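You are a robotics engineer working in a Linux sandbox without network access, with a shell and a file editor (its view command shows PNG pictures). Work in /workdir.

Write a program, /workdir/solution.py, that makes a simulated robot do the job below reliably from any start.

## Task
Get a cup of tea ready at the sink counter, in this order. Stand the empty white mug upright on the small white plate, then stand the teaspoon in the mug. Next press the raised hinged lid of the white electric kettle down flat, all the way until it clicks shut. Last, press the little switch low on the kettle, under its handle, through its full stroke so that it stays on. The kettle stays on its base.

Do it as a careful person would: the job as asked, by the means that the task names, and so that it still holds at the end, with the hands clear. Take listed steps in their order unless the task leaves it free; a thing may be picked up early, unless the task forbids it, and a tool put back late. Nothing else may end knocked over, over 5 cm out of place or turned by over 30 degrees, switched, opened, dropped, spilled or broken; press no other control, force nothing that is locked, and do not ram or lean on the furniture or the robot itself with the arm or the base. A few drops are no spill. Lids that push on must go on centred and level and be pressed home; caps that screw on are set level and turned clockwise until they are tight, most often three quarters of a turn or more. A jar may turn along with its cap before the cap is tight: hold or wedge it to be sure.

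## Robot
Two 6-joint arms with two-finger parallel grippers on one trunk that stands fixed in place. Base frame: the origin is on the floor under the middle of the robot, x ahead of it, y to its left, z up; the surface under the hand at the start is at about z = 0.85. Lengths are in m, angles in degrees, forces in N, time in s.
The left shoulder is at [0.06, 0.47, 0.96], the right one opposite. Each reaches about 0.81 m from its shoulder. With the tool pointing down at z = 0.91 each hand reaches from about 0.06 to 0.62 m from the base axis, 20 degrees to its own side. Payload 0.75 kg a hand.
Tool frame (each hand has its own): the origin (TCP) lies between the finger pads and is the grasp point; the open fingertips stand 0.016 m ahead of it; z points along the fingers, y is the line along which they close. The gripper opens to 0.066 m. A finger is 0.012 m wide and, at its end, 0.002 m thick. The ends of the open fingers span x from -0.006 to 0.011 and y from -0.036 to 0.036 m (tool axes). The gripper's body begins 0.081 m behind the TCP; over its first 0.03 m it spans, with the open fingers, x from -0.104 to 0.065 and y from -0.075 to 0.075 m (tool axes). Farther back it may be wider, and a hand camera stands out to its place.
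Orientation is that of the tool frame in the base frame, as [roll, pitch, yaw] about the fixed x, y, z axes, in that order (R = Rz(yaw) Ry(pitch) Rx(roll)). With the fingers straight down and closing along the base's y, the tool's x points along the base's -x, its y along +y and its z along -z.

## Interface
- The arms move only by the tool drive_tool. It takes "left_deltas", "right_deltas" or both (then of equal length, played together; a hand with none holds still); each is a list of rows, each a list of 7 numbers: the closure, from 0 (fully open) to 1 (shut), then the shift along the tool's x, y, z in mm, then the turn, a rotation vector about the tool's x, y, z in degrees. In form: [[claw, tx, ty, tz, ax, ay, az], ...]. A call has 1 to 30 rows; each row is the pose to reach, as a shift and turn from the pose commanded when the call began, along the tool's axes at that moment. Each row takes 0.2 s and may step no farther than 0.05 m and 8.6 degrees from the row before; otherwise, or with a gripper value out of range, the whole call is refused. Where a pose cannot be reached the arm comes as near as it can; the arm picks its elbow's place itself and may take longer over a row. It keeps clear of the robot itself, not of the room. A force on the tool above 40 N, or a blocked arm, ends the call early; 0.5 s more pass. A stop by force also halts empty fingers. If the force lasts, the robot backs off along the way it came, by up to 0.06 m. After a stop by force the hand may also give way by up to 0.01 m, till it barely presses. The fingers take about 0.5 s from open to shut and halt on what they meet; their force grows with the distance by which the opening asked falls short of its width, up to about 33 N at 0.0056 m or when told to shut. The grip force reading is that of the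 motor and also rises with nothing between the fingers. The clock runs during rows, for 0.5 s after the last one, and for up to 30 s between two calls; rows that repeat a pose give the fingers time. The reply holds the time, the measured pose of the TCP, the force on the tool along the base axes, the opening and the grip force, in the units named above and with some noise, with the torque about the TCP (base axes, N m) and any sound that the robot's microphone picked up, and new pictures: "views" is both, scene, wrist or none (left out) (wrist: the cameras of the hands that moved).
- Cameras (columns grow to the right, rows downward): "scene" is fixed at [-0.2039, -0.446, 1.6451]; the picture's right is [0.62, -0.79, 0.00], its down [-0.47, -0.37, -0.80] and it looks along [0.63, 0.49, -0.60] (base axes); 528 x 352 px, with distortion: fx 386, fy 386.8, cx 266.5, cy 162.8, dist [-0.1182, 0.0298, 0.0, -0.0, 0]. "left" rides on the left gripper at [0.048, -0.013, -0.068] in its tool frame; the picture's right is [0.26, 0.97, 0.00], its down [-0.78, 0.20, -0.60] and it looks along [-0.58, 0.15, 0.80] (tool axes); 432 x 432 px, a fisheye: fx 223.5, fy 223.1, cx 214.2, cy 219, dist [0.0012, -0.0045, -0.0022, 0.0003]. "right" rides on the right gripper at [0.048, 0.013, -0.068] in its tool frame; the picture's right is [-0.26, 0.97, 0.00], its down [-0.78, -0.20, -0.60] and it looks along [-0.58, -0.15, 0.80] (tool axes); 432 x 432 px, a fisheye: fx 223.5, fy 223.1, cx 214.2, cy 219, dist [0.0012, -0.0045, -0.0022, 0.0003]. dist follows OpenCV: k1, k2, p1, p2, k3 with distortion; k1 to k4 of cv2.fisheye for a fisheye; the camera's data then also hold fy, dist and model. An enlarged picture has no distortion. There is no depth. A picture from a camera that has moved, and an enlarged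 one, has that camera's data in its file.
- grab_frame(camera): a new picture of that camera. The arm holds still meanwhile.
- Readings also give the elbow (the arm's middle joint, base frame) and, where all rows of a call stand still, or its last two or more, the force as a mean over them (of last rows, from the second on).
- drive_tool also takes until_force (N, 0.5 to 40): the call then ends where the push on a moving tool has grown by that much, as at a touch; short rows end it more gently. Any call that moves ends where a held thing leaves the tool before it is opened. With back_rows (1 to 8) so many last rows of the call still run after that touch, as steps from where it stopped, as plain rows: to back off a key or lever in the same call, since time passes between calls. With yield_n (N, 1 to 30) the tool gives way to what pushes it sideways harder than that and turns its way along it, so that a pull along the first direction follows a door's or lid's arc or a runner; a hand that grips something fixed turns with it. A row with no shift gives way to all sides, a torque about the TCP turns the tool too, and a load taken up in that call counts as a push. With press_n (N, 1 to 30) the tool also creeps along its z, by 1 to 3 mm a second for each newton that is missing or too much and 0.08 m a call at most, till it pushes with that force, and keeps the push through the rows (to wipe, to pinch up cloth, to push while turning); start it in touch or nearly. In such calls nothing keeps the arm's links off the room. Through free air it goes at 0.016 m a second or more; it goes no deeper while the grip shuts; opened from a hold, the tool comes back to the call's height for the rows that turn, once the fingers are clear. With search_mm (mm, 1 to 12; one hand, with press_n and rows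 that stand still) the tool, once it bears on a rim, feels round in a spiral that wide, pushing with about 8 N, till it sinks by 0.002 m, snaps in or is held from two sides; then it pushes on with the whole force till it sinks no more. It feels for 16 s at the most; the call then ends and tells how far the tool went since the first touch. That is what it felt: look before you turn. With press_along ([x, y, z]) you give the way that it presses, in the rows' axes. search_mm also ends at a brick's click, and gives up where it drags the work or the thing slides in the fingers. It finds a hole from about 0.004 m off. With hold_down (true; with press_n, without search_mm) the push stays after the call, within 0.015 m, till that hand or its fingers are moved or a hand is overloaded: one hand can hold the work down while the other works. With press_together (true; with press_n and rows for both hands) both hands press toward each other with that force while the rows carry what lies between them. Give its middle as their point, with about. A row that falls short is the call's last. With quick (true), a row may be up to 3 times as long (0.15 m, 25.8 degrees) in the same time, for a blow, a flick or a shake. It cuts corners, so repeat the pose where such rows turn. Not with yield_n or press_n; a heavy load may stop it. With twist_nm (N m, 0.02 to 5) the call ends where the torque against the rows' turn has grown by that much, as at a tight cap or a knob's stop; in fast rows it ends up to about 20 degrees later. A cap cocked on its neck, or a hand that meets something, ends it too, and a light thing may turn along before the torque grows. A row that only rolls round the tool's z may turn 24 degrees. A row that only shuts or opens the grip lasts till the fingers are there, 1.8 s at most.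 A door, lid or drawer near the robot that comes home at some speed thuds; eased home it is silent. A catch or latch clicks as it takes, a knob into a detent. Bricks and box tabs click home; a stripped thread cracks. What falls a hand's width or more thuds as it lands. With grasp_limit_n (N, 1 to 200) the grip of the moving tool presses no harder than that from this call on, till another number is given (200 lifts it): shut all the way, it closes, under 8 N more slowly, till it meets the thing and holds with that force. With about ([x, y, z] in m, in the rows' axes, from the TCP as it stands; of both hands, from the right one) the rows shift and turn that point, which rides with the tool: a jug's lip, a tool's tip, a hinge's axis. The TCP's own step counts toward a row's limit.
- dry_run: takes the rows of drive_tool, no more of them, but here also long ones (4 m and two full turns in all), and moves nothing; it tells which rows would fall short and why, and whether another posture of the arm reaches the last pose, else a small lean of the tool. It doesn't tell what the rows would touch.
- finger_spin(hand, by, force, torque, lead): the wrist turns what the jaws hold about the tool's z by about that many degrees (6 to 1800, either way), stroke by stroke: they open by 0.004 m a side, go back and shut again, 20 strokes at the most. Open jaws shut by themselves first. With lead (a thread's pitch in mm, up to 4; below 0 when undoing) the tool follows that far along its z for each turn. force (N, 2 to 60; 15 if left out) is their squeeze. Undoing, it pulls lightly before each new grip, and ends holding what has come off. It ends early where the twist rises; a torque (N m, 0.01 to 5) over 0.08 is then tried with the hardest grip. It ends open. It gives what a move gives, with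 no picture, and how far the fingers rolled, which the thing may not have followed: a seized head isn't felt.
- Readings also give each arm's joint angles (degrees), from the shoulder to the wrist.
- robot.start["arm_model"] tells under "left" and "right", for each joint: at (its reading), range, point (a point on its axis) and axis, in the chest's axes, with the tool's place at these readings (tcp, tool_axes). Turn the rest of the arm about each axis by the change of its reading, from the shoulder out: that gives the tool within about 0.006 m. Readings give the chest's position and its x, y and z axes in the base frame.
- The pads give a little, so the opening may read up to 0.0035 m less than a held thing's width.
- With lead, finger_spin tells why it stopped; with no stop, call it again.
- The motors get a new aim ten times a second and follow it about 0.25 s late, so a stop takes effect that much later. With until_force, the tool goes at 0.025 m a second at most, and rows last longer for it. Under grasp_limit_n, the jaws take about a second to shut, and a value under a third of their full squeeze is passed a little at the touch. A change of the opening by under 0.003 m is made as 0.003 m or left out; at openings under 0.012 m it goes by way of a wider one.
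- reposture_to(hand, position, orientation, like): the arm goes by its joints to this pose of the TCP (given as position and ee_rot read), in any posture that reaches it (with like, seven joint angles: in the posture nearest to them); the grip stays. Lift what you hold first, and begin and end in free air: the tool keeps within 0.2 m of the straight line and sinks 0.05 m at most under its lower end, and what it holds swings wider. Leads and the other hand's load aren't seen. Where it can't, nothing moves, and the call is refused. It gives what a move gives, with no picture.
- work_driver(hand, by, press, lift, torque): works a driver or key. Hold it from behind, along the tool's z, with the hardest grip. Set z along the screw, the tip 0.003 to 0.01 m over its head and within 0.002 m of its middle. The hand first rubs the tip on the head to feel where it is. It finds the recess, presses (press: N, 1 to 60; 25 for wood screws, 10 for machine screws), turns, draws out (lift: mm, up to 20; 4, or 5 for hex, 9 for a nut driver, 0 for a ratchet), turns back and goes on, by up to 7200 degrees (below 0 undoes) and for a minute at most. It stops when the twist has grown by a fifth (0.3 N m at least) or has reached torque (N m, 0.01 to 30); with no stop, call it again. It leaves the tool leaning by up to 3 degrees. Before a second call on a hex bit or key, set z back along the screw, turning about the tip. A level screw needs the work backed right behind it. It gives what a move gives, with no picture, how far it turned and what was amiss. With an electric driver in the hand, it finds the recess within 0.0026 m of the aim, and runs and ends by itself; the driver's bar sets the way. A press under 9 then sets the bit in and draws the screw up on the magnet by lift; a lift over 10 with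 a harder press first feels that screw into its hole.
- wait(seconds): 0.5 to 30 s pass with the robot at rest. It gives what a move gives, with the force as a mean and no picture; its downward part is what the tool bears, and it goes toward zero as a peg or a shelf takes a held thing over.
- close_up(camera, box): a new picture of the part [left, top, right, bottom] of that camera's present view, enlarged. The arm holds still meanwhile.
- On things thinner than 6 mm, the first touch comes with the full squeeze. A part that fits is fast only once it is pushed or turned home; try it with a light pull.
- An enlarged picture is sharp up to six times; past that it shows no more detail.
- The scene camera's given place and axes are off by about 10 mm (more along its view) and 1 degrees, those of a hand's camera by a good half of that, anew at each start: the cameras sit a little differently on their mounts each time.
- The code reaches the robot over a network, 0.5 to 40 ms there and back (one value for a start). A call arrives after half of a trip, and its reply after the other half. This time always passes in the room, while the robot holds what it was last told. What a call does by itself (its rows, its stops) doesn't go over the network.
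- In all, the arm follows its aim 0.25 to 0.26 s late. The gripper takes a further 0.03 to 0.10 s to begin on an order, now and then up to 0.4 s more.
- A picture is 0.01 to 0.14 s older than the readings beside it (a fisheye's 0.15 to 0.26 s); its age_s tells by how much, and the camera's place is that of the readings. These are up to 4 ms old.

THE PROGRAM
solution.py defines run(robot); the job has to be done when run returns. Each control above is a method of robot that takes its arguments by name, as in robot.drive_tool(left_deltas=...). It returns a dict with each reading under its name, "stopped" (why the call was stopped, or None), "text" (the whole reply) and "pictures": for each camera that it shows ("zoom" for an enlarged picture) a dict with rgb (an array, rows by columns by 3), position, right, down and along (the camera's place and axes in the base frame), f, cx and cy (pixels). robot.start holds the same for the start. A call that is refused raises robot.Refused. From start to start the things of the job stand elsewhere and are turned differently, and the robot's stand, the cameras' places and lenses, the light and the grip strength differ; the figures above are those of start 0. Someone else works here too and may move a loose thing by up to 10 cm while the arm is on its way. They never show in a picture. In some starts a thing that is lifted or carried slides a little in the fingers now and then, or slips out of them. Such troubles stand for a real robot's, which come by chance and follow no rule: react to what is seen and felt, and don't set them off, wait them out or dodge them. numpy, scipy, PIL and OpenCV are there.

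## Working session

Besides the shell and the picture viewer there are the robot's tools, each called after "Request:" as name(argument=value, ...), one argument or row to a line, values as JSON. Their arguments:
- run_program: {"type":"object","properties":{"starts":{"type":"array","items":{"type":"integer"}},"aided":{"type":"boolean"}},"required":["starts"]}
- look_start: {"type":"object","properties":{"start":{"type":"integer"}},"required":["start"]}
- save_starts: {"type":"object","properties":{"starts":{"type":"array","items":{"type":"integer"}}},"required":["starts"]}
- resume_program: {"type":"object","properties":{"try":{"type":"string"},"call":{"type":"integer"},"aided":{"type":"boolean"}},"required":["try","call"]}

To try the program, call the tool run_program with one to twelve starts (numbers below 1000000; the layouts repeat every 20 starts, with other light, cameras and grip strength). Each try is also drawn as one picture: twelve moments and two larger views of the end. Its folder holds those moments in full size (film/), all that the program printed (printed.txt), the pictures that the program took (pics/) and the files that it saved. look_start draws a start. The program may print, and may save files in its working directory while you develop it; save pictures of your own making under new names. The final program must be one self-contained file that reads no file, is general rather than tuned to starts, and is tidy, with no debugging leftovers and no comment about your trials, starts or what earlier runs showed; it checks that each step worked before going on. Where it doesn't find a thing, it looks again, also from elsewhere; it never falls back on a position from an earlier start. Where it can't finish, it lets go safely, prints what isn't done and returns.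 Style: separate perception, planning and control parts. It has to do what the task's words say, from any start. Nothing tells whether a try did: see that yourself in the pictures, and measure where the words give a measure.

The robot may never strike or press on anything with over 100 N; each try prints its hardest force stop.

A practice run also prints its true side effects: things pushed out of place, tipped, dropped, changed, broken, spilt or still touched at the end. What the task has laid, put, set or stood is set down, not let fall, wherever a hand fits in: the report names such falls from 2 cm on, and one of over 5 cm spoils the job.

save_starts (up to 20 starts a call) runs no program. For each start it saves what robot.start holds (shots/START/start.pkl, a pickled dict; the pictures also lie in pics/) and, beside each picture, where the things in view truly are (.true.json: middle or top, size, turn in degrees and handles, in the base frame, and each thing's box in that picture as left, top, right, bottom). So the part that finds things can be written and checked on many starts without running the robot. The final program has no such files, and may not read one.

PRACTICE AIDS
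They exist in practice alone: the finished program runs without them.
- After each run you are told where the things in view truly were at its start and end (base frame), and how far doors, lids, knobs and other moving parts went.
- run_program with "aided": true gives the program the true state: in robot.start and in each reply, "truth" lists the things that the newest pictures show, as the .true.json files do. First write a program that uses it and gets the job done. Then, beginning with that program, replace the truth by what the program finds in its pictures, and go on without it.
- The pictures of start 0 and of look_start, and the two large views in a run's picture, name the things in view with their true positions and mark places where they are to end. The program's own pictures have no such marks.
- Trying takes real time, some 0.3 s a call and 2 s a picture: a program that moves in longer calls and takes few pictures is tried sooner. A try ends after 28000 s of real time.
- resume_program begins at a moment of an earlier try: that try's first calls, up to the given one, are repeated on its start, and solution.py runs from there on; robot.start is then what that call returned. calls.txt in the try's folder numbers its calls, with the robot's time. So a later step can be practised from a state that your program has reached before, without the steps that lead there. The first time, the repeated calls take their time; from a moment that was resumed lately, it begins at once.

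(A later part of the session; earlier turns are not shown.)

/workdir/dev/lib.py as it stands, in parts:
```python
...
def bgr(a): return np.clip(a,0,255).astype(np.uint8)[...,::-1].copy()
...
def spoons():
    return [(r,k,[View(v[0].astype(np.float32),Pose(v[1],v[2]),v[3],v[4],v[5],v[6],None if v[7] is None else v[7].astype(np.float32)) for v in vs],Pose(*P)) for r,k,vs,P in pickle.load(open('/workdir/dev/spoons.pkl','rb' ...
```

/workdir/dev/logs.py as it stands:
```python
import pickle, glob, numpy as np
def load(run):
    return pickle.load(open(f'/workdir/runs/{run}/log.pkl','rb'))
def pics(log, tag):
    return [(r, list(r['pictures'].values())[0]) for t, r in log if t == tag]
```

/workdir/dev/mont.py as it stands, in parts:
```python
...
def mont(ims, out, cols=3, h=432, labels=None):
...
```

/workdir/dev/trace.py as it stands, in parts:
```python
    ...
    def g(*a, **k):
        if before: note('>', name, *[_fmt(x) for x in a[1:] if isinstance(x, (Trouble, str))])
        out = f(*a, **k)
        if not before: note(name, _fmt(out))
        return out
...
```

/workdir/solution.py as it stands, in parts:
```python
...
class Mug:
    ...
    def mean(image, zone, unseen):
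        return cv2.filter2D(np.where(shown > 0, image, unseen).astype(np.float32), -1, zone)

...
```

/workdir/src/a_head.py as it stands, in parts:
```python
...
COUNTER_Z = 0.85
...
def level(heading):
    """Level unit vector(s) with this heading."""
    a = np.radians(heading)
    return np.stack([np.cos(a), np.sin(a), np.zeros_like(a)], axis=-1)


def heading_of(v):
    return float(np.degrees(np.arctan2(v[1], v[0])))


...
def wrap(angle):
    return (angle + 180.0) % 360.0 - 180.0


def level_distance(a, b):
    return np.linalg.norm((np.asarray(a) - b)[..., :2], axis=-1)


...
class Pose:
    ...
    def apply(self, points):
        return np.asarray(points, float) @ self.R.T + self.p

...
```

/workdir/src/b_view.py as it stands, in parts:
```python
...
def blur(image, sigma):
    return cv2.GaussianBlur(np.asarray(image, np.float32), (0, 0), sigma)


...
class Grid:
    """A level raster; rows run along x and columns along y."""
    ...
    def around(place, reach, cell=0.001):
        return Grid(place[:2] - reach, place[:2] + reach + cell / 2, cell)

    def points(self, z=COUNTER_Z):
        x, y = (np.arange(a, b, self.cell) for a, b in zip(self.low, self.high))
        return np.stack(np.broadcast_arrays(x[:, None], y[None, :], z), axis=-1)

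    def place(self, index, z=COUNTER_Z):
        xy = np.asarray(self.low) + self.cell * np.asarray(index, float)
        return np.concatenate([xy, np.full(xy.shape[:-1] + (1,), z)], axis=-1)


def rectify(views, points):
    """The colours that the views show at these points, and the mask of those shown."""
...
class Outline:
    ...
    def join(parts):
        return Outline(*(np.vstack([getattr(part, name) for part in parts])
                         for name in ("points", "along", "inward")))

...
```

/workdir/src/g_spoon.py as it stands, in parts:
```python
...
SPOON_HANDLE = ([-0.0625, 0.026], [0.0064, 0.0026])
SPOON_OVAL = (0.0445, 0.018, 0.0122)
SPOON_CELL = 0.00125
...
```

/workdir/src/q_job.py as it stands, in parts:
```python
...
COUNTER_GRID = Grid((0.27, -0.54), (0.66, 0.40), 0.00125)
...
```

```bash
cd /workdir && cat dev/lib.py dev/aid.py dev/trace.py dev/rec.py dev/spd.py dev/t25.py dev/mk.sh dev/ed.py dev/pv.py
```

```text
import glob, sys, json, pickle, time
sys.path.insert(0,'/workdir/dev')
for f in sorted(glob.glob('/workdir/src/*.py')):
    exec(compile(open(f).read(), f, 'exec'))
from logs import *
from mont import mont
np.set_printoptions(precision=3, suppress=True, linewidth=170)
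def read_pose(r,h): return Pose(np.array(r[h+'_position']), Rotation.from_euler('xyz', r[h+'_ee_rot'], degrees=True).as_matrix())
def bgr(a): return np.clip(a,0,255).astype(np.uint8)[...,::-1].copy()
def truth(start): return {t['name']:t for t in start['truth']}
def draw(im, uv, col=(0,255,0), s=1, r=0):
    for u in np.reshape(uv,(-1,2)):
        if np.isfinite(u).all() and np.abs(u).max()<1e4: cv2.circle(im,(int(round((u[0]+.5)*s-.5)),int(round((u[1]+.5)*s-.5))),r,col,-1)
    return im
def big(view, s=2): return cv2.resize(bgr(view.rgb),None,fx=s,fy=s,interpolation=cv2.INTER_CUBIC)
def levelled(run):
    import os
    s,log=load(run); f=f'/workdir/runs/{run}/lev.pkl'
    tiles=[View.of(p) for r,p in pics(log,'tile')]; given=tiles[0].pose
    hv=[(tag,list(r['pictures'])[0],View.of(list(r['pictures'].values())[0])) for tag,r in log if tag in('fing','kv','mv')]
    if os.path.exists(f): p,R,H=pickle.load(open(f,'rb')); pose=Pose(p,R); H=[Pose(*x) for x in H]
    else:
        use=[View.of(s['pictures']['right']),hv[0][2],hv[7][2]]; pose=given
        for it in range(2):
            M=CounterMap([t.at(pose) for t in tiles]); pose=level_scene(pose,given,[M.locate(v) for v in use],[v.pose for v in use])
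        M=CounterMap([t.at(pose) for t in tiles]); H=[M.locate(v).view.pose for _,_,v in hv]
        pickle.dump((pose.p,pose.R,[(x.p,x.R) for x in H]),open(f,'wb'))
    return s,log,pose,[t.at(pose) for t in tiles],[(a,b,v.at(x)) for (a,b,v),x in zip(hv,H)]
RUNS3=('003_start0','003_start6','003_start11','003_start13')
def rec(run):
    return pickle.load(open(f'/workdir/runs/{run}/rec.pkl','rb'))
def rec_views(run):
    """(call number, camera, View placed as the program had it, opening)"""
    s,log,keeps=rec(run); scene=None; out=[]
    sc=[k for k in keeps if k[0]=='scene']
    scene=Pose(*sc[-1][2][0]) if sc else None
    mounts={k[2][0]:Pose(*k[2][1]) for k in keeps if k[0]=='mount'}
    hv={k[1]:k[2] for k in keeps if k[0]=='view'}
    for i,(name,kw,r) in enumerate(log,1):
        for cam,p in (r.get('pictures') or {}).items():
            v=View.of(p); cam=kw.get('camera',cam)
            if cam=='scene': out.append((i,cam,v.at(scene) if scene else v,None))
            elif i in hv: out.append((i,cam,replace(v.at(Pose(*hv[i][1])),hidden=finger_mask(v,mounts[cam],hv[i][2]) if cam in mounts else None),hv[i][2]))
            else: out.append((i,cam,v,r.get(cam+'_gripper_width')))
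    return out
def kept(run,name): return [(k[1],k[2]) for k in rec(run)[2] if k[0]==name]
def spoons():
    return [(r,k,[View(v[0].astype(np.float32),Pose(v[1],v[2]),v[3],v[4],v[5],v[6],None if v[7] is None else v[7].astype(np.float32)) for v in vs],Pose(*P)) for r,k,vs,P in pickle.load(open('/workdir/dev/spoons.pkl','rb'))]
# ---- dev: true spoon pose as a stand-in
def _truth(name):
    for _, _, r in _REC.log[::-1] + [(0, 0, _REC.start)]:
        for t in r.get('truth') or []:
            if t['name'] == name: return t
_JOB = []
def find_spoon(views, grid):
    t = _truth('teaspoon'); off = (_JOB[0].plate - _truth('small enamel plate')['centre']) * [1, 1, 0]
    P = Pose(np.array(t['centre']) * [1, 1, 0] + off + COUNTER_Z * UP, turn([0, 0, t['yaw']]))
    P2, share = fit_on_counter([v for v in views if v.shows(v.project(P.p))] or views, spoon_edges, P, 0.003)
    keep('spoon', P2); return P2
_init = Job.__init__
def _i(s, r): _init(s, r); _JOB[:] = [s]
Job.__init__ = _i
def _watch(s, arm):
    keep('view', arm.side, arm.picture().pose, arm.opening); t = _truth('teaspoon'); off = (s.plate - _truth('small enamel plate')['centre']) * [1, 1, 0]
    note('truth', t.get('tilt'), t.get('foot_top_z'), 'centre-mug', np.round(1000 * (t['centre'] + off - s.mug.foot)), 'expected', np.round(1000 * (arm.pose.apply(FINGERTIP + unit(_B[0] - FINGERTIP) * (SPOON_GRIP - .0625)) - s.mug.foot)))
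Job.watch = _watch
_B = []; _bih = bowl_in_hand
def bowl_in_hand(p):
    _B[:] = [_bih(p)]; return _B[0]

def _in_mug(s):
    s.scene.close_up(box_around(s.mug.foot, 0.07, 0.13)); t = _truth('teaspoon'); keep('inmug', s.mug.foot); note('in mug?', t)
    return t['centre'][2] > 0.89
Job.spoon_is_in_mug = _in_mug
# ---- dev tracing (not part of the final program)
def _fmt(x):
    if isinstance(x, Pose): return 'P' + str(np.round(1000 * x.p, 1).tolist()) + 'h%.0f' % heading_of(x.R[:, 0]) + 'z' + str(np.round(x.R[:, 2], 2).tolist())
    if isinstance(x, Mug): return 'Mug%s %s' % (np.round(1000 * x.foot, 1).tolist(), x.handle)
    if isinstance(x, MugMove): return 'Move %s tilt %.0f y%+.0f %s %.0f %.0f m%.2f' % (x.side, angle_between(x.grip.R[:, 2], -UP), np.sign(x.grip.p[1]), 'top' if x.grip.R[0, 0] > 0 else 'und', x.pick_heading, x.place_heading, x.merit)
    if isinstance(x, np.ndarray): return str(np.round(x * (1000 if x.size == 3 else 1), 1).tolist()) if x.size < 7 else 'arr'
    if isinstance(x, (float, np.floating)): return '%.3g' % x
    if isinstance(x, tuple): return '(' + ', '.join(_fmt(y) for y in x) + ')'
    if isinstance(x, (View, Arm, list)): return type(x).__name__
    return str(x)[:90]
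def _trace(owner, name, before=False):
    f = getattr(owner, name) if owner else globals()[name]
    def g(*a, **k):
        if before: note('>', name, *[_fmt(x) for x in a[1:] if isinstance(x, (Trouble, str))])
        out = f(*a, **k)
        if not before: note(name, _fmt(out))
        return out
    setattr(owner, name, g) if owner else globals().__setitem__(name, g)
for _n in ('find_kettle', 'refine_kettle', 'find_jug_flank', 'find_mug', 'find_spoon', 'plan_mug_onto_plate', 'plan_lid_push', 'plan_switch_push', 'lid_angle', 'lamp_is_lit'): _trace(None, _n)
for _n in ('stand_mug_on_plate', 'stand_spoon_in_mug', 'shut_lid', 'switch_on', 'recover', 'withdraw'): _trace(Job, _n, True)
def _wrap(owner, name):
    def deco(g):
        f = getattr(owner, name) if owner else globals()[name]
        h = lambda *a, **k: g(f, *a, **k)
        setattr(owner, name, h) if owner else globals().__setitem__(name, h)
    return deco
_SH = []
@_wrap(None, 'fit_rim')
def _(f, *a, **k):
    out = f(*a, **k); _SH.append(round(float(out[1]), 2)); return out
@_wrap(None, 'find_rim')
def _(f, views, rim, *a, **k):
    del _SH[:]; out = f(views, rim, *a, **k); note('  rim', 'plate' if rim is PLATE_RIM else 'mug', _fmt(out) if rim is PLATE_RIM else '', _SH); return out
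@_wrap(None, 'refind_rim')
def _(f, view, rim, guess):
    del _SH[:]; out = f(view, rim, guess); note('held', _fmt(out), 'moved', out and np.round(guess.step_to(out) * [1000, 1000, 1000, 1, 1, 1], 1), max(_SH), len(_SH)); return out
@_wrap(None, 'calibrate_mount')
def _(f, views, opening, given):
    out = f(views, opening, given); note('mount', out and np.round(given.step_to(out) * [1000, 1000, 1000, 1, 1, 1], 1)); return out
_N = [0]
@_wrap(CounterMap, 'locate')
def _(f, *a, **k):
    out = f(*a, **k); _N[0] = out and len(out.points); return out
@_wrap(SceneCamera, 'map_counter')
def _(f, s, *a):
    out = f(s, *a); keep('scene', s.view.pose); note('scene', np.round(s.given_pose.step_to(s.view.pose) * [1000, 1000, 1000, 1, 1, 1], 1)); return out
@_wrap(Arm, 'sight')
def _(f, a, *r, **k):
    before = a.pose; v = f(a, *r, **k); keep('view', a.side, v.pose, a.opening); keep('mount', a.side, a.mount)
    note('  sight', a.side[0], _N[0], np.round(before.step_to(a.pose) * [1000, 1000, 1000, 1, 1, 1]).astype(int), 'tip', np.round(1000 * a.pose.apply(FINGERTIP)).astype(int), 'open %.1f' % (1000 * a.opening)); return v
@_wrap(Arm, 'press_down')
def _(f, a, *r):
    z = []; g = a.glide
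    def glide(*x): g(*x); z.append('%.1f/%.0f%s' % (1000 * (a.pose.apply(FINGERTIP)[2] - COUNTER_Z), a.reply[a.side + '_wrist_force'][2], '*' if a.reply.get('heard') else ''))
    z0 = a.pose.apply(FINGERTIP)[2]; a.glide = glide
    try: return f(a, *r)
    finally: del a.glide; note('press %.1f' % (1000 * (z0 - COUNTER_Z)), ' '.join(z))
@_wrap(Arm, '_send')
def _(f, a, rows, **k):
    f(a, rows, **k)
    if a.reply.get('heard') or a.reply['stopped']: note('!!', a.reply.get('heard'), a.reply['stopped'])
# ---- dev recorder (not part of the final program)
import pickle as _pk, traceback as _tb, builtins as _bi
class _Rec:
    def __init__(s, robot): s._r = robot; s.start = robot.start; s.Refused = robot.Refused; s.log = []
    def __getattr__(s, name):
        f = getattr(s._r, name)
        def g(**kw):
            rep = f(**kw); s.log.append((name, kw, rep)); return rep
        return g
_LOG = []
def note(*a):
    _LOG.append('[%d] ' % len(_REC.log) + ' '.join(str(np.round(x, 4).tolist()) if isinstance(x, (np.ndarray, float, np.floating)) else str(x) for x in a))
def keep(name, *a):
    _KEEP.append((name, len(_REC.log), [(x.p, x.R) if isinstance(x, Pose) else x for x in a]))
_KEEP = []
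_run = run
def run(robot):
    global _REC
    _REC = _Rec(robot); del _LOG[:]; del _KEEP[:]
    try: _run(_REC)
    except Exception: print(_tb.format_exc()[-900:])
    finally:
        open('notes.txt', 'w').write('\n'.join(_LOG) + '\n')
        _pk.dump((robot.start, _REC.log, _KEEP), open('rec.pkl', 'wb'))
# builds the spoon data set: (tag, kind, views, pose)
exec(open('/workdir/dev/lib.py').read())
import os
D=[]
for run in sys.argv[1:]:
    vs=rec_views(run); sp=kept(run,'spoon'); s,log,keeps=rec(run); seen=[]
    for call,(P,) in sp:
        P=Pose(*P); before=[x for x in vs if x[0]<=call]
        if before[-1][1]=='scene':
            tiles=[v for i,c,v,o in before if c=='scene'][-3:]; kind='scene'
            if len(seen)==0: tiles=[v for i,c,v,o in vs if c=='scene'][:3]
            elif level_distance(P.p,seen[-1].p)<.02: continue
            else:
                k=[j for j,x in enumerate(before) if x[1]=='scene' and before[j-1][1]=='scene' and before[j-2][1]=='scene' and before[j-3][1]!='scene'][-1]; tiles=[x[2] for x in before[k-2:k+1]]
            seen.append(P)
        else:
            if sum(d[0]==run and d[1]=='hand' for d in D)>=len(seen): continue
            tiles=[before[-1][2]]; kind='hand'
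        D.append((run,kind,[(v.rgb.astype(np.uint8),v.pose.p,v.pose.R,v.focal,v.centre,v.model,v.dist,None if v.hidden is None else v.hidden.astype(np.uint8)) for v in tiles],(P.p,P.R)))
old=pickle.load(open('/workdir/dev/spoons.pkl','rb')) if os.path.exists('/workdir/dev/spoons.pkl') else []
D=[d for d in old if d[0] not in sys.argv[1:]]+D
pickle.dump(D,open('/workdir/dev/spoons.pkl','wb')); print(len(D))
exec(open('/workdir/dev/lib.py').read())
R=[]
for r,k,vs,P in spoons():
    t0=time.time(); g=COUNTER_GRID if k=='scene' else Grid.around(P.p,0.2,SPOON_CELL); pts=g.points()
    near=level_distance(pts,P.p)<0.004; far=level_distance(pts,P.p)>0.015; T=[];F=[]
    for h,c in spoon_cues(vs,g):
        c=np.stack(c,-1); s=c@[1,1,.5,.5]; dh=abs(wrap(h-heading_of(P.R[:,0])))
        if dh<5: m=np.where(near,s,-9); i=np.unravel_index(m.argmax(),m.shape); T.append((s[i],c[i]))
        for w in ([1,1,.5,.5],[1,1,0,0],[1,1,1,.3]):
            m=np.where(far|(dh>15),c@w,-9); i=np.unravel_index(m.argmax(),m.shape); F.append((s[i],c[i],pts[i][:2],h))
    t=max(T,key=lambda x:x[0]); f=max(F,key=lambda x:x[0]); R.append((r,k,t[1],np.array([x[1] for x in F])))
    print(r[4:],k[0],'%.2f'%t[0],t[1].round(2),'| %.2f'%f[0],f[1].round(2),f[2],f[3],'%.1fs'%(time.time()-t0))
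pickle.dump(R,open('/tmp/R.pkl','wb'))
#!/bin/bash
cd /workdir; cat src/*.py "$@" dev/trace.py dev/rec.py > solution.py; python -m py_compile solution.py && python -m pyflakes solution.py 2>/dev/null | head
def edit(f,*pairs):
    f='/workdir/'+f; t=open(f).read()
    for a,b in pairs:
        assert a in t,(f,a); t=t.replace(a,b)
    open(f,'w').write(t)
def between(f,a,b,new):
    f='/workdir/'+f; t=open(f).read(); i=t.index(a); j=t.index(b,i+1) if b else len(t); open(f,'w').write(t[:i]+new+t[j:])
import sys
exec(open('/workdir/dev/lib.py').read())
run=sys.argv[1]; vs=rec_views(run)
if len(sys.argv)<3: print([(i,c[0]) for i,c,v,o in vs]); sys.exit()
want=[int(x) for x in sys.argv[2].split(',')]
sel=[(i,v) for i,c,v,o in vs if i in want]
mont([bgr(v.rgb) for i,v in sel],'/workdir/view/a.png',int(sys.argv[3]) if len(sys.argv)>3 else 4,int(sys.argv[4]) if len(sys.argv)>4 else 400,[i for i,v in sel])
```

```bash
cd /workdir && cat > dev/t26.py <<'E'
exec(open('/workdir/dev/lib.py').read())
ims=[];lab=[]
for r,k,vs,P in spoons():
    x,y=np.meshgrid(np.arange(-.085,.085,.0005),np.arange(-.03,.03,.0005))
    pts=P.apply(np.stack([x,y,0*x+.003],-1))
    c,sh=rectify(vs,pts); ims.append(bgr(c)); lab.append(r[4:]+k[0])
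print(len(ims))
mont(ims,'/workdir/view/a.png',4,130,lab)
E
rm -f view/a.png; python dev/t26.py; cat dev/mont.py
```

```text
24
import sys, cv2, numpy as np
def mont(ims, out, cols=3, h=432, labels=None):
    t=[]
    for i,im in enumerate(ims):
        if isinstance(im,str): lab=im.split('/')[-1]; im=cv2.imread(im)
        else: lab=labels[i] if labels else str(i)
        if im.ndim==2: im=cv2.cvtColor(im,cv2.COLOR_GRAY2BGR)
        s=h/im.shape[0]; im=cv2.resize(im,None,fx=s,fy=s,interpolation=cv2.INTER_AREA if s<1 else cv2.INTER_CUBIC)
        im=im.copy(); cv2.putText(im,str(lab),(4,14),0,0.45,(0,255,0),1); t.append(im)
    rows=[np.hstack(t[i:i+cols]) for i in range(0,len(t),cols)]
    W=max(r.shape[1] for r in rows)
    cv2.imwrite(out,np.vstack([np.pad(r,((0,0),(0,W-r.shape[1]),(0,0))) for r in rows]))
if __name__=='__main__':
    mont(sys.argv[4:],sys.argv[1],int(sys.argv[2]),int(sys.argv[3]))
```

View /workdir/view/a.png

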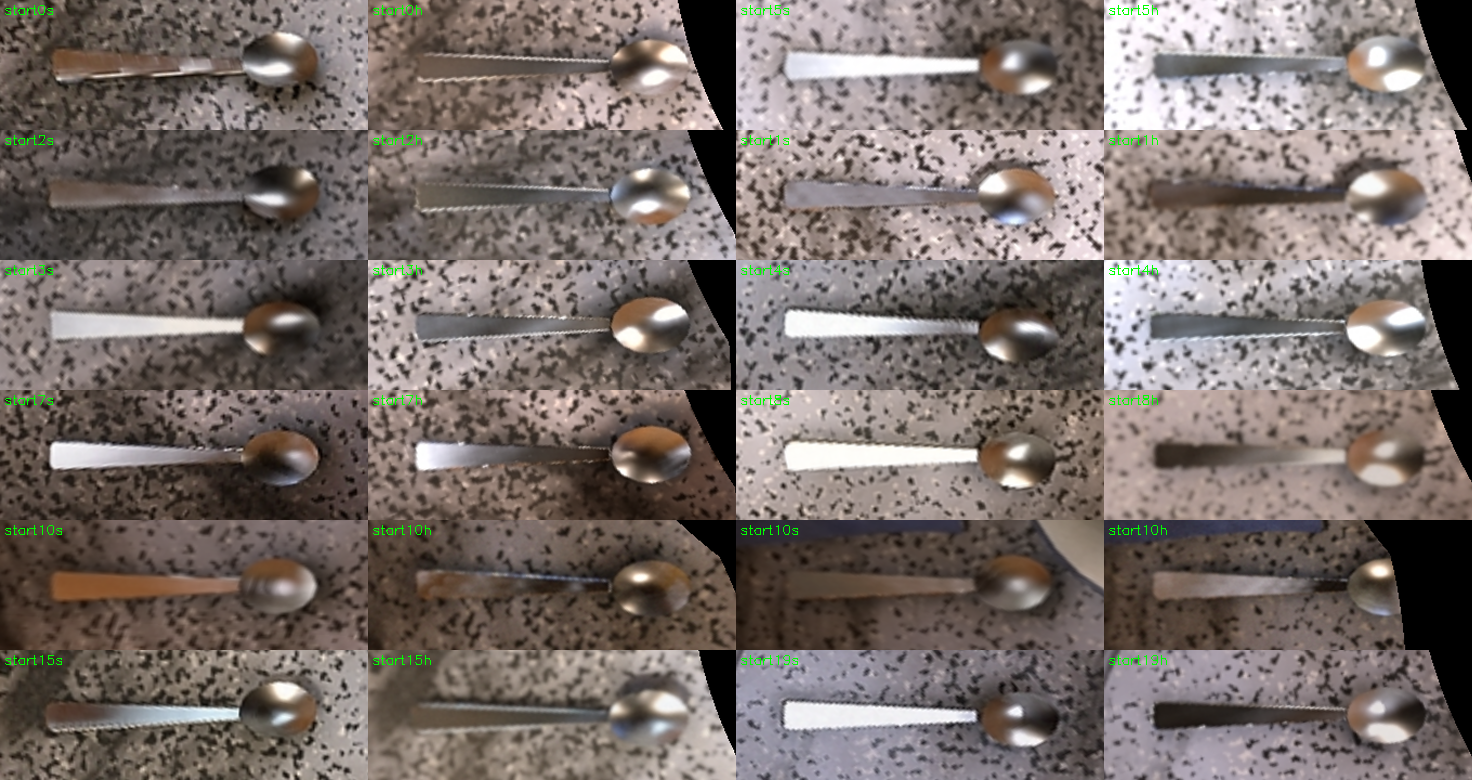

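```bash
cd /workdir && cat > dev/t27.py <<'E'
exec(open('/workdir/dev/lib.py').read())
def kernels(heading):
    half = int(0.09 / SPOON_CELL)
    i, j = SPOON_CELL * np.mgrid[-half:half + 1, -half:half + 1]
    cos, sin, _ = level(heading)
    x, y = cos * i + sin * j, cos * j - sin * i
    beside = np.abs(y) - np.interp(x, *SPOON_HANDLE)
    along = (x > -0.061) & (x < 0.024)
    middle, long, short = SPOON_OVAL
    oval = np.hypot((x - middle) / long, y / short)
    edges = [(along * np.exp(-(beside / 0.001)**2), np.pi / 2),
             (np.exp(-((oval - 1) / 0.08)**2), np.arctan2(y / short**2, (x - middle) / long**2)),
             ((x>-.088)&(x<-.066)&(beside<.002), np.pi/2)]
    ks = [band / band.sum() * wave(2 * (normal + np.radians(heading))) for band, normal in edges for wave in (np.cos, np.sin)]
    side=along & (np.abs(beside - 0.007) < 0.0045)
    zones = [along & (beside < -0.001), side&(y>0), side&(y<0), oval < 0.85, (oval > 1.2) & (oval < 1.9) & (x > 0.03)]
    return [np.float32(k) for k in ks + [z / z.sum() for z in zones]]
def cues(views, grid):
    colours, shown = rectify(views, grid.points(COUNTER_Z + 0.003))
    shown = cv2.erode(shown.astype(np.uint8), np.ones((5, 5))) > 0
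    raw=np.log(colours+15)
    colours = blur(raw, 0.6)
    def tensor(im):
        dx, dy = np.gradient(im, axis=(0, 1))
        return dx,dy,[(a * b).mean(axis=2) for a, b in ((dx, dx), (dy, dy), (dx, dy))]
    dx,dy,(xx,yy,xy)=tensor(colours)
    runs = [shown * part / (xx + yy + 0.025**2) for part in (xx - yy, 2 * xy)]
    grey = colours.mean(axis=2)
    disc = cv2.getStructuringElement(cv2.MORPH_ELLIPSE, (5, 5))
    spots = np.where(shown, np.minimum(cv2.morphologyEx(grey, cv2.MORPH_BLACKHAT, disc), 0.15), 0.03)
    sh2=cv2.erode(shown.astype(np.uint8), np.ones((7, 7))) > 0
    closed=cv2.morphologyEx(colours,cv2.MORPH_CLOSE,disc)
    T=[blur(sh2*t,5.) for t in tensor(blur(closed,1.5))[2]]
    shine=np.sqrt(np.maximum((T[0]+T[1])/2-np.hypot((T[0]-T[1])/2,T[2]),0))
    hue=blur(raw[...,0]-raw[...,2],1.5); hx,hy=np.gradient(hue); T=[blur(sh2*t,5.) for t in (hx*hx,hy*hy,hx*hy)]
    tint=np.sqrt(np.maximum((T[0]+T[1])/2-np.hypot((T[0]-T[1])/2,T[2]),0))
    def under(image, kernel): return cv2.filter2D(np.float32(image), -1, kernel, borderType=cv2.BORDER_CONSTANT)
    for heading in range(0, 360, 4):
        K = kernels(heading); cos, sin, _ = level(heading)
        rough = np.where(shown, np.minimum(np.abs(cos * dx + sin * dy).mean(axis=2), 0.06), 0.0)
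        edges = [under(runs[0], a) + under(runs[1], b) for a, b in (K[:2], K[2:4], K[4:6])]
        ri,ra,rb=[under(rough,k) for k in K[6:9]]
        M=np.float32([[1,0,sin*SPOON_OVAL[0]/SPOON_CELL],[0,1,cos*SPOON_OVAL[0]/SPOON_CELL]])
        sft=lambda im: cv2.warpAffine(np.float32(im),M,im.shape[::-1],flags=cv2.WARP_INVERSE_MAP|cv2.INTER_LINEAR)
        yield heading, edges+[1-(ri+.003)/(np.minimum(ra,rb)+.003), 1-(under(spots,K[9])+.003)/(under(spots,K[10])+.003), 10*sft(shine), 30*sft(tint)]
if __name__=='__main__':
  R=[]; rng=np.random.default_rng(0)
  for r,k,vs,P in spoons()[int(sys.argv[1])::2]:
    t0=time.time(); g=COUNTER_GRID if k=='scene' else Grid.around(P.p,0.2,SPOON_CELL); pts=g.points()
    near=level_distance(pts,P.p)<0.003; far=level_distance(pts,P.p)>0.02; T=[];F=[]
    for h,c in cues(vs,g):
        c=np.stack(c,-1); dh=abs(wrap(h-heading_of(P.R[:,0])))
        if dh<4: T.append(c[near])
        cc=np.minimum(c,[1,1,1,1,1,.5,.5])
        for w in ([1,1,0,.5,.5,0,0],[1,1,-.5,.5,0,1,1],[1,1,-1,1,.5,2,1],[1,0,-1,1,0,2,2],[.5,1,0,.5,.5,2,0],[1,1,-.5,1,0,0,2]):
            m=np.where(far|(dh>20),cc@w,-9); i=np.unravel_index(m.argmax(),m.shape); F.append(np.r_[c[i],pts[i][:2],h])
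    T=np.vstack(T); R.append((r,k,T,np.array(F))); print(r[4:],k[0],T[(T@[1,1,-.5,.5,.3,0,0]).argmax()].round(2),'%.1f'%(time.time()-t0))
  pickle.dump(R,open('/tmp/R%s.pkl'%sys.argv[1],'wb'))
E
export OMP_NUM_THREADS=1; (python dev/t27.py 0 > /tmp/o0 & python dev/t27.py 1 > /tmp/o1; wait); cat /tmp/o0 /tmp/o1
```

```text
start0 s [0.42 0.48 0.02 0.31 0.41 0.72 0.78] 11.3
start5 s [ 0.85  0.43 -0.1   0.77  0.58  0.78  0.97] 10.9
start2 s [0.62 0.29 0.17 0.46 0.43 0.7  0.78] 10.7
start1 s [ 0.55  0.41 -0.04  0.63  0.27  0.49  0.86] 10.4
start3 s [0.93 0.43 0.03 0.72 0.27 0.61 0.86] 10.8
start4 s [ 0.91  0.03 -0.09  0.63  0.49  0.64  0.93] 10.5
start7 s [ 0.8   0.45 -0.01  0.53  0.31  0.76  0.82] 10.4
start8 s [ 0.82  0.29 -0.01  0.75  0.36  0.75  1.06] 10.9
start10 s [ 0.79  0.49 -0.01  0.64  0.46  0.46  0.52] 10.7
start10 s [ 0.78  0.54 -0.12  0.6   0.41  0.61  0.59] 10.5
start15 s [0.69 0.48 0.04 0.46 0.41 0.88 0.96] 10.4
start19 s [0.87 0.23 0.03 0.66 0.53 0.83 0.83] 10.9
start0 h [ 0.74  0.11 -0.05  0.62  0.06  0.6   0.46] 4.6
start5 h [ 0.61  0.46 -0.01  0.41  0.5   0.55  0.64] 4.5
start2 h [0.48 0.36 0.21 0.55 0.16 0.45 0.58] 4.4
start1 h [0.7  0.58 0.01 0.52 0.45 0.58 0.73] 4.4
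start3 h [ 0.48  0.62 -0.04  0.42  0.54  0.67  0.77] 4.3
start4 h [ 0.64  0.39 -0.08  0.48  0.51  0.54  0.56] 4.3
start7 h [ 0.49  0.45 -0.01  0.3   0.24  0.67  0.96] 4.3
start8 h [ 0.65  0.47 -0.03  0.01  0.33  0.59  0.7 ] 4.3
start10 h [ 0.52  0.35 -0.05  0.1   0.48  0.72  0.75] 4.2
start10 h [ 0.81  0.24 -0.12  0.33 -0.01  0.29  0.25] 4.2
start15 h [ 0.83  0.41 -0.    0.69  0.16  0.68  0.5 ] 4.4
start19 h [0.76 0.63 0.01 0.29 0.46 0.8  0.53] 4.4
```

```bash
cd /workdir && cat > dev/t28.py <<'E'
import pickle,numpy as np
np.set_printoptions(precision=2, suppress=True, linewidth=170)
R=pickle.load(open('/tmp/R0.pkl','rb'))+pickle.load(open('/tmp/R1.pkl','rb'))
def ev(name,f,show=False):
    ts=[f(T).max() for r,k,T,F in R]; fs=[f(F[:,:7]).max() for r,k,T,F in R]
    print(name,'true min',np.sort(ts)[:4],'false max',np.sort(fs)[::-1][:4],'margin',np.sort(np.subtract(ts,fs))[:4])
    if show:
        for (r,k,T,F),t,ff in zip(R,ts,fs): print(r[4:],k[0],'%.2f %.2f'%(t,ff),F[f(F[:,:7]).argmax()])
cl=lambda c,hi: np.clip(c,0,hi)
ev('lin',lambda c: np.minimum(c,[1,1,1,1,1,.5,.5])@[1,1,-.5,.5,.5,1,1],True)
ev('prod',lambda c: cl(c[:,0]-.5*cl(c[:,2],1)+.3*c[:,3],1)*cl(np.minimum(c[:,5],.6)+np.minimum(c[:,6],.6)+c[:,1]+.5*c[:,4]-.4,9),True)
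E
python dev/t28.py
```

```text
lin true min [1.81 2.03 2.18 2.19] false max [2.22 2.11 2.06 2.02] margin [0.13 0.24 0.28 0.41]
start0 s 2.25 1.81 [  0.08   0.48   0.04   0.02   0.51   0.73   0.8    0.4   -0.26 320.  ]
start5 s 3.00 1.96 [  0.65   0.14   0.02   0.23   0.29   0.56   0.43   0.64  -0.15 112.  ]
start2 s 2.27 1.83 [  0.21   0.29  -0.11  -0.     0.55   0.69   0.74   0.51  -0.3  256.  ]
start1 s 2.42 2.01 [ 0.48  0.33  0.34  0.23  0.91  0.43  0.37  0.62  0.11 56.  ]
start3 s 2.84 2.22 [ 0.68  0.37  0.24  0.07  0.72  0.49  0.41  0.62  0.13 56.  ]
start4 s 2.54 2.00 [  0.14   0.46  -0.22  -0.05   0.64   0.74   0.92   0.5   -0.39 108.  ]
start7 s 2.67 2.06 [ 0.57  0.1  -0.12  0.27  0.4   0.53  0.52  0.47 -0.32 52.  ]
start8 s 2.67 1.98 [  0.36   0.32  -0.03   0.41   0.35   0.56   0.4    0.58  -0.17 356.  ]
start10 s 2.80 2.02 [ 0.53  0.25  0.01  0.14  0.59  0.45  0.43  0.47 -0.49 12.  ]
start10 s 2.89 2.11 [ 0.27  0.56  0.34  0.41  0.49  0.61  0.6   0.4  -0.2   0.  ]
start15 s 2.59 1.87 [  0.57   0.08  -0.     0.23   0.22   0.51   0.57   0.64  -0.2  112.  ]
start19 s 2.68 1.94 [  0.5    0.07  -0.42   0.35  -0.02   0.58   0.52   0.37  -0.33 340.  ]
start0 h 2.18 1.91 [ 0.66  0.03 -0.    0.58  0.27  0.29  0.85  0.3  -0.46 92.  ]
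start5 h 2.53 2.00 [  0.56   0.18   0.09   0.42   0.66   0.27   0.88   0.3   -0.26 272.  ]
start2 h 2.03 1.79 [ 0.29  0.34 -0.    0.57  0.4   0.33  0.35  0.68 -0.45 92.  ]
start1 h 2.76 1.95 [ 0.02  0.58  0.    0.16  0.53  0.58  0.77  0.35 -0.37 20.  ]
start3 h 2.61 1.96 [  0.01   0.57   0.     0.22   0.53   0.68   0.79   0.49  -0.44 112.  ]
start4 h 2.57 1.91 [  0.68   0.08   0.3    0.34   0.25   0.53   0.63   0.65  -0.21 100.  ]
start7 h 2.21 1.78 [  0.57   0.14   0.     0.51   0.26   0.35   0.33   0.65  -0.16 292.  ]
start8 h 2.31 1.69 [  0.05   0.27  -0.33   0.02   0.4    0.72   0.66   0.54  -0.22 244.  ]
start10 h 2.19 1.78 [  0.09   0.38  -0.03   0.08   0.5    0.68   0.8    0.48  -0.25 224.  ]
start10 h 1.81 1.69 [ 0.64  0.18  0.11  0.07  0.07  0.35  1.02  0.6  -0.15  0.  ]
start15 h 2.67 2.01 [  0.74   0.07  -0.07   0.64  -0.22   0.45   0.55   0.52  -0.33 140.  ]
start19 h 2.77 1.90 [  0.01   0.63  -0.    -0.04   0.56   0.8    0.53   0.47  -0.38 156.  ]
prod true min [0.34 0.57 0.74 0.76] false max [0.71 0.64 0.63 0.62] margin [-0.13  0.15  0.2   0.27]
start0 s 0.78 0.43 [  0.46  -0.15  -0.     0.46   0.15   0.65   0.69   0.64  -0.22 112.  ]
start5 s 1.52 0.62 [  0.63   0.12   0.02   0.23   0.23   0.61   0.47   0.64  -0.16 112.  ]
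start2 s 0.91 0.45 [  0.61   0.04  -0.     0.05   0.33   0.57   0.34   0.64  -0.27 112.  ]
start1 s 0.91 0.53 [  0.69   0.16   0.04   0.24   0.72   0.39   0.2    0.64  -0.19 104.  ]
start3 s 1.40 0.71 [ 0.66  0.29  0.27  0.1   0.76  0.55  0.47  0.62  0.13 56.  ]
start4 s 1.07 0.52 [  0.66   0.25   0.     0.16  -0.08   0.51   0.41   0.65  -0.21 108.  ]
start7 s 1.34 0.64 [ 0.55  0.13 -0.07  0.27  0.37  0.56  0.55  0.47 -0.31 52.  ]
start8 s 1.27 0.60 [  0.6    0.16   0.     0.21   0.09   0.77   0.51   0.64  -0.21 112.  ]
start10 s 1.28 0.59 [  0.65   0.18   0.03  -0.02   0.4    0.43   0.53   0.46  -0.48 356.  ]
start10 s 1.48 0.50 [ 0.67  0.25 -0.05 -0.11  0.17  0.38  0.48  0.46 -0.48  4.  ]
start15 s 1.20 0.56 [  0.57   0.08  -0.     0.23   0.22   0.51   0.57   0.64  -0.2  112.  ]
start19 s 1.31 0.55 [  0.65  -0.08  -0.29   0.31   0.04   0.62   0.62   0.37  -0.33 336.  ]
start0 h 0.74 0.55 [ 0.66  0.03 -0.    0.58  0.27  0.29  0.85  0.3  -0.46 92.  ]
start5 h 1.07 0.63 [  0.56   0.18   0.09   0.42   0.66   0.27   0.88   0.3   -0.26 272.  ]
start2 h 0.57 0.42 [  0.46   0.28  -0.     0.3    0.13   0.39   0.44   0.66  -0.39 288.  ]
start1 h 1.35 0.32 [  0.49   0.13   0.02   0.28  -0.04   0.5    0.35   0.45  -0.32 204.  ]
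start3 h 1.03 0.43 [ 0.42  0.35  0.    0.01  0.76  0.12  0.56  0.3  -0.39 84.  ]
start4 h 1.06 0.59 [  0.68   0.08   0.3    0.34   0.25   0.53   0.63   0.65  -0.21 100.  ]
start7 h 0.79 0.52 [  0.71  -0.04   0.     0.29  -0.13   0.85   0.56   0.61  -0.43 216.  ]
start8 h 0.93 0.33 [  0.4    0.09  -0.03   0.11   0.36   0.5    0.39   0.55  -0.16 332.  ]
start10 h 0.76 0.40 [  0.66   0.27   0.15   0.29   0.35   0.3    0.24   0.66  -0.28 280.  ]
start10 h 0.34 0.46 [ 0.64  0.18  0.11  0.07  0.07  0.35  1.02  0.6  -0.15  0.  ]
start15 h 1.19 0.53 [  0.74   0.07  -0.07   0.64  -0.22   0.45   0.55   0.52  -0.33 140.  ]
start19 h 1.35 0.35 [  0.44   0.03   0.11   0.02   0.33   0.82   0.49   0.38  -0.34 164.  ]
```

```bash
cd /workdir && cat > dev/t29.py <<'E'
exec(open('/workdir/dev/lib.py').read())
def swirl(image, shown, sigma):
    dx, dy = np.gradient(blur(image, 1.5))
    xx, yy, xy = (blur(shown * a * b, sigma) for a, b in ((dx, dx), (dy, dy), (dx, dy)))
    return np.sqrt(np.maximum((xx + yy) / 2 - np.hypot((xx - yy) / 2, xy), 0))
ims=[]
for r,k,vs,P in spoons():
    g=COUNTER_GRID if k=='scene' else Grid.around(P.p,0.2,SPOON_CELL); pts=g.points()
    colours, shown = rectify(vs, g.points(COUNTER_Z + 0.003))
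    shown = cv2.erode(shown.astype(np.uint8), np.ones((9, 9)))
    raw=np.log(colours+15); disc = cv2.getStructuringElement(cv2.MORPH_ELLIPSE, (5, 5))
    a=10*swirl(cv2.morphologyEx(blur(raw.mean(axis=2),.6),cv2.MORPH_CLOSE,disc),shown,5); b=30*swirl(raw[...,0]-raw[...,2],shown,5)
    out=[]
    for s in (a,np.sqrt(a*b),np.minimum(a,b)):
        pk=np.argwhere((s==cv2.dilate(s,np.ones((17,17))))&(s>.1)); pk=pk[np.argsort(-s[tuple(pk.T)])]
        d=level_distance(g.place(pk),P.apply([.0445,0,0])); i=np.argmax(d<.012); out.append('%2d %.2f d%4.1f'%(i,s[tuple(pk[i])],1000*d[i]))
    print(r[4:],k[0],' | '.join(out))
    if k=='scene' and len(ims)<4: ims+=[bgr(colours),np.uint8(np.clip(np.sqrt(a*b),0,1)*255)]
mont(ims,'/workdir/view/a.png',2,336)
E
rm -f view/a.png; python dev/t29.py
```

```text
start0 s  4 0.75 d 4.0 |  1 0.83 d 9.1 |  1 0.75 d 4.0
start0 h  2 0.67 d 5.7 |  3 0.59 d 6.1 |  2 0.56 d 8.5
start5 s  3 0.78 d 2.7 |  0 0.88 d 3.2 |  0 0.78 d 2.7
start5 h  0 0.61 d 6.6 |  1 0.59 d 0.6 |  0 0.58 d 2.2
start2 s  2 0.83 d 8.6 |  0 0.84 d 8.9 |  0 0.82 d 8.6
start2 h  4 0.49 d 7.4 |  2 0.57 d 9.6 |  2 0.49 d 7.4
start1 s 17 0.51 d10.8 |  6 0.69 d 5.5 |  8 0.51 d10.8
start1 h  1 0.68 d 7.9 |  0 0.75 d10.4 |  0 0.61 d 3.5
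start3 s  3 0.79 d10.4 |  0 0.95 d12.8 |  0 0.79 d10.4
start3 h  0 0.77 d11.1 |  0 0.80 d13.7 |  0 0.76 d12.8
start4 s  2 0.83 d 9.7 |  0 0.93 d13.8 |  0 0.83 d 9.7
start4 h  1 0.61 d 4.5 |  0 0.65 d239.6 |  1 0.55 d 2.2
start7 s  3 0.80 d 7.2 |  0 0.82 d 9.5 |  0 0.78 d 7.2
start7 h  1 0.76 d 7.6 |  0 0.86 d 4.3 |  0 0.76 d 7.6
start8 s  2 0.89 d 6.6 |  0 0.96 d 5.7 |  0 0.88 d 6.2
start8 h  1 0.75 d11.4 |  0 0.70 d 6.2 |  0 0.69 d 7.4
start10 s  5 0.65 d 8.9 |  1 0.78 d 9.9 |  2 0.65 d 8.9
start10 h  0 0.72 d 5.4 |  0 0.74 d 2.6 |  0 0.72 d 4.8
start10 s  4 0.67 d 8.4 |  4 0.72 d11.6 |  3 0.66 d 8.8
start10 h  0 0.61 d10.4 |  4 0.53 d11.4 |  0 0.47 d13.0
start15 s  3 0.87 d 3.9 |  1 0.94 d 4.7 |  1 0.87 d 3.9
start15 h  1 0.77 d 3.8 |  1 0.61 d 3.1 |  0 0.58 d 8.3
start19 s  1 0.88 d 2.5 |  0 0.90 d 5.7 |  0 0.87 d 2.3
start19 h  1 0.91 d 7.3 |  2 0.65 d 3.1 |  0 0.61 d 5.1
```

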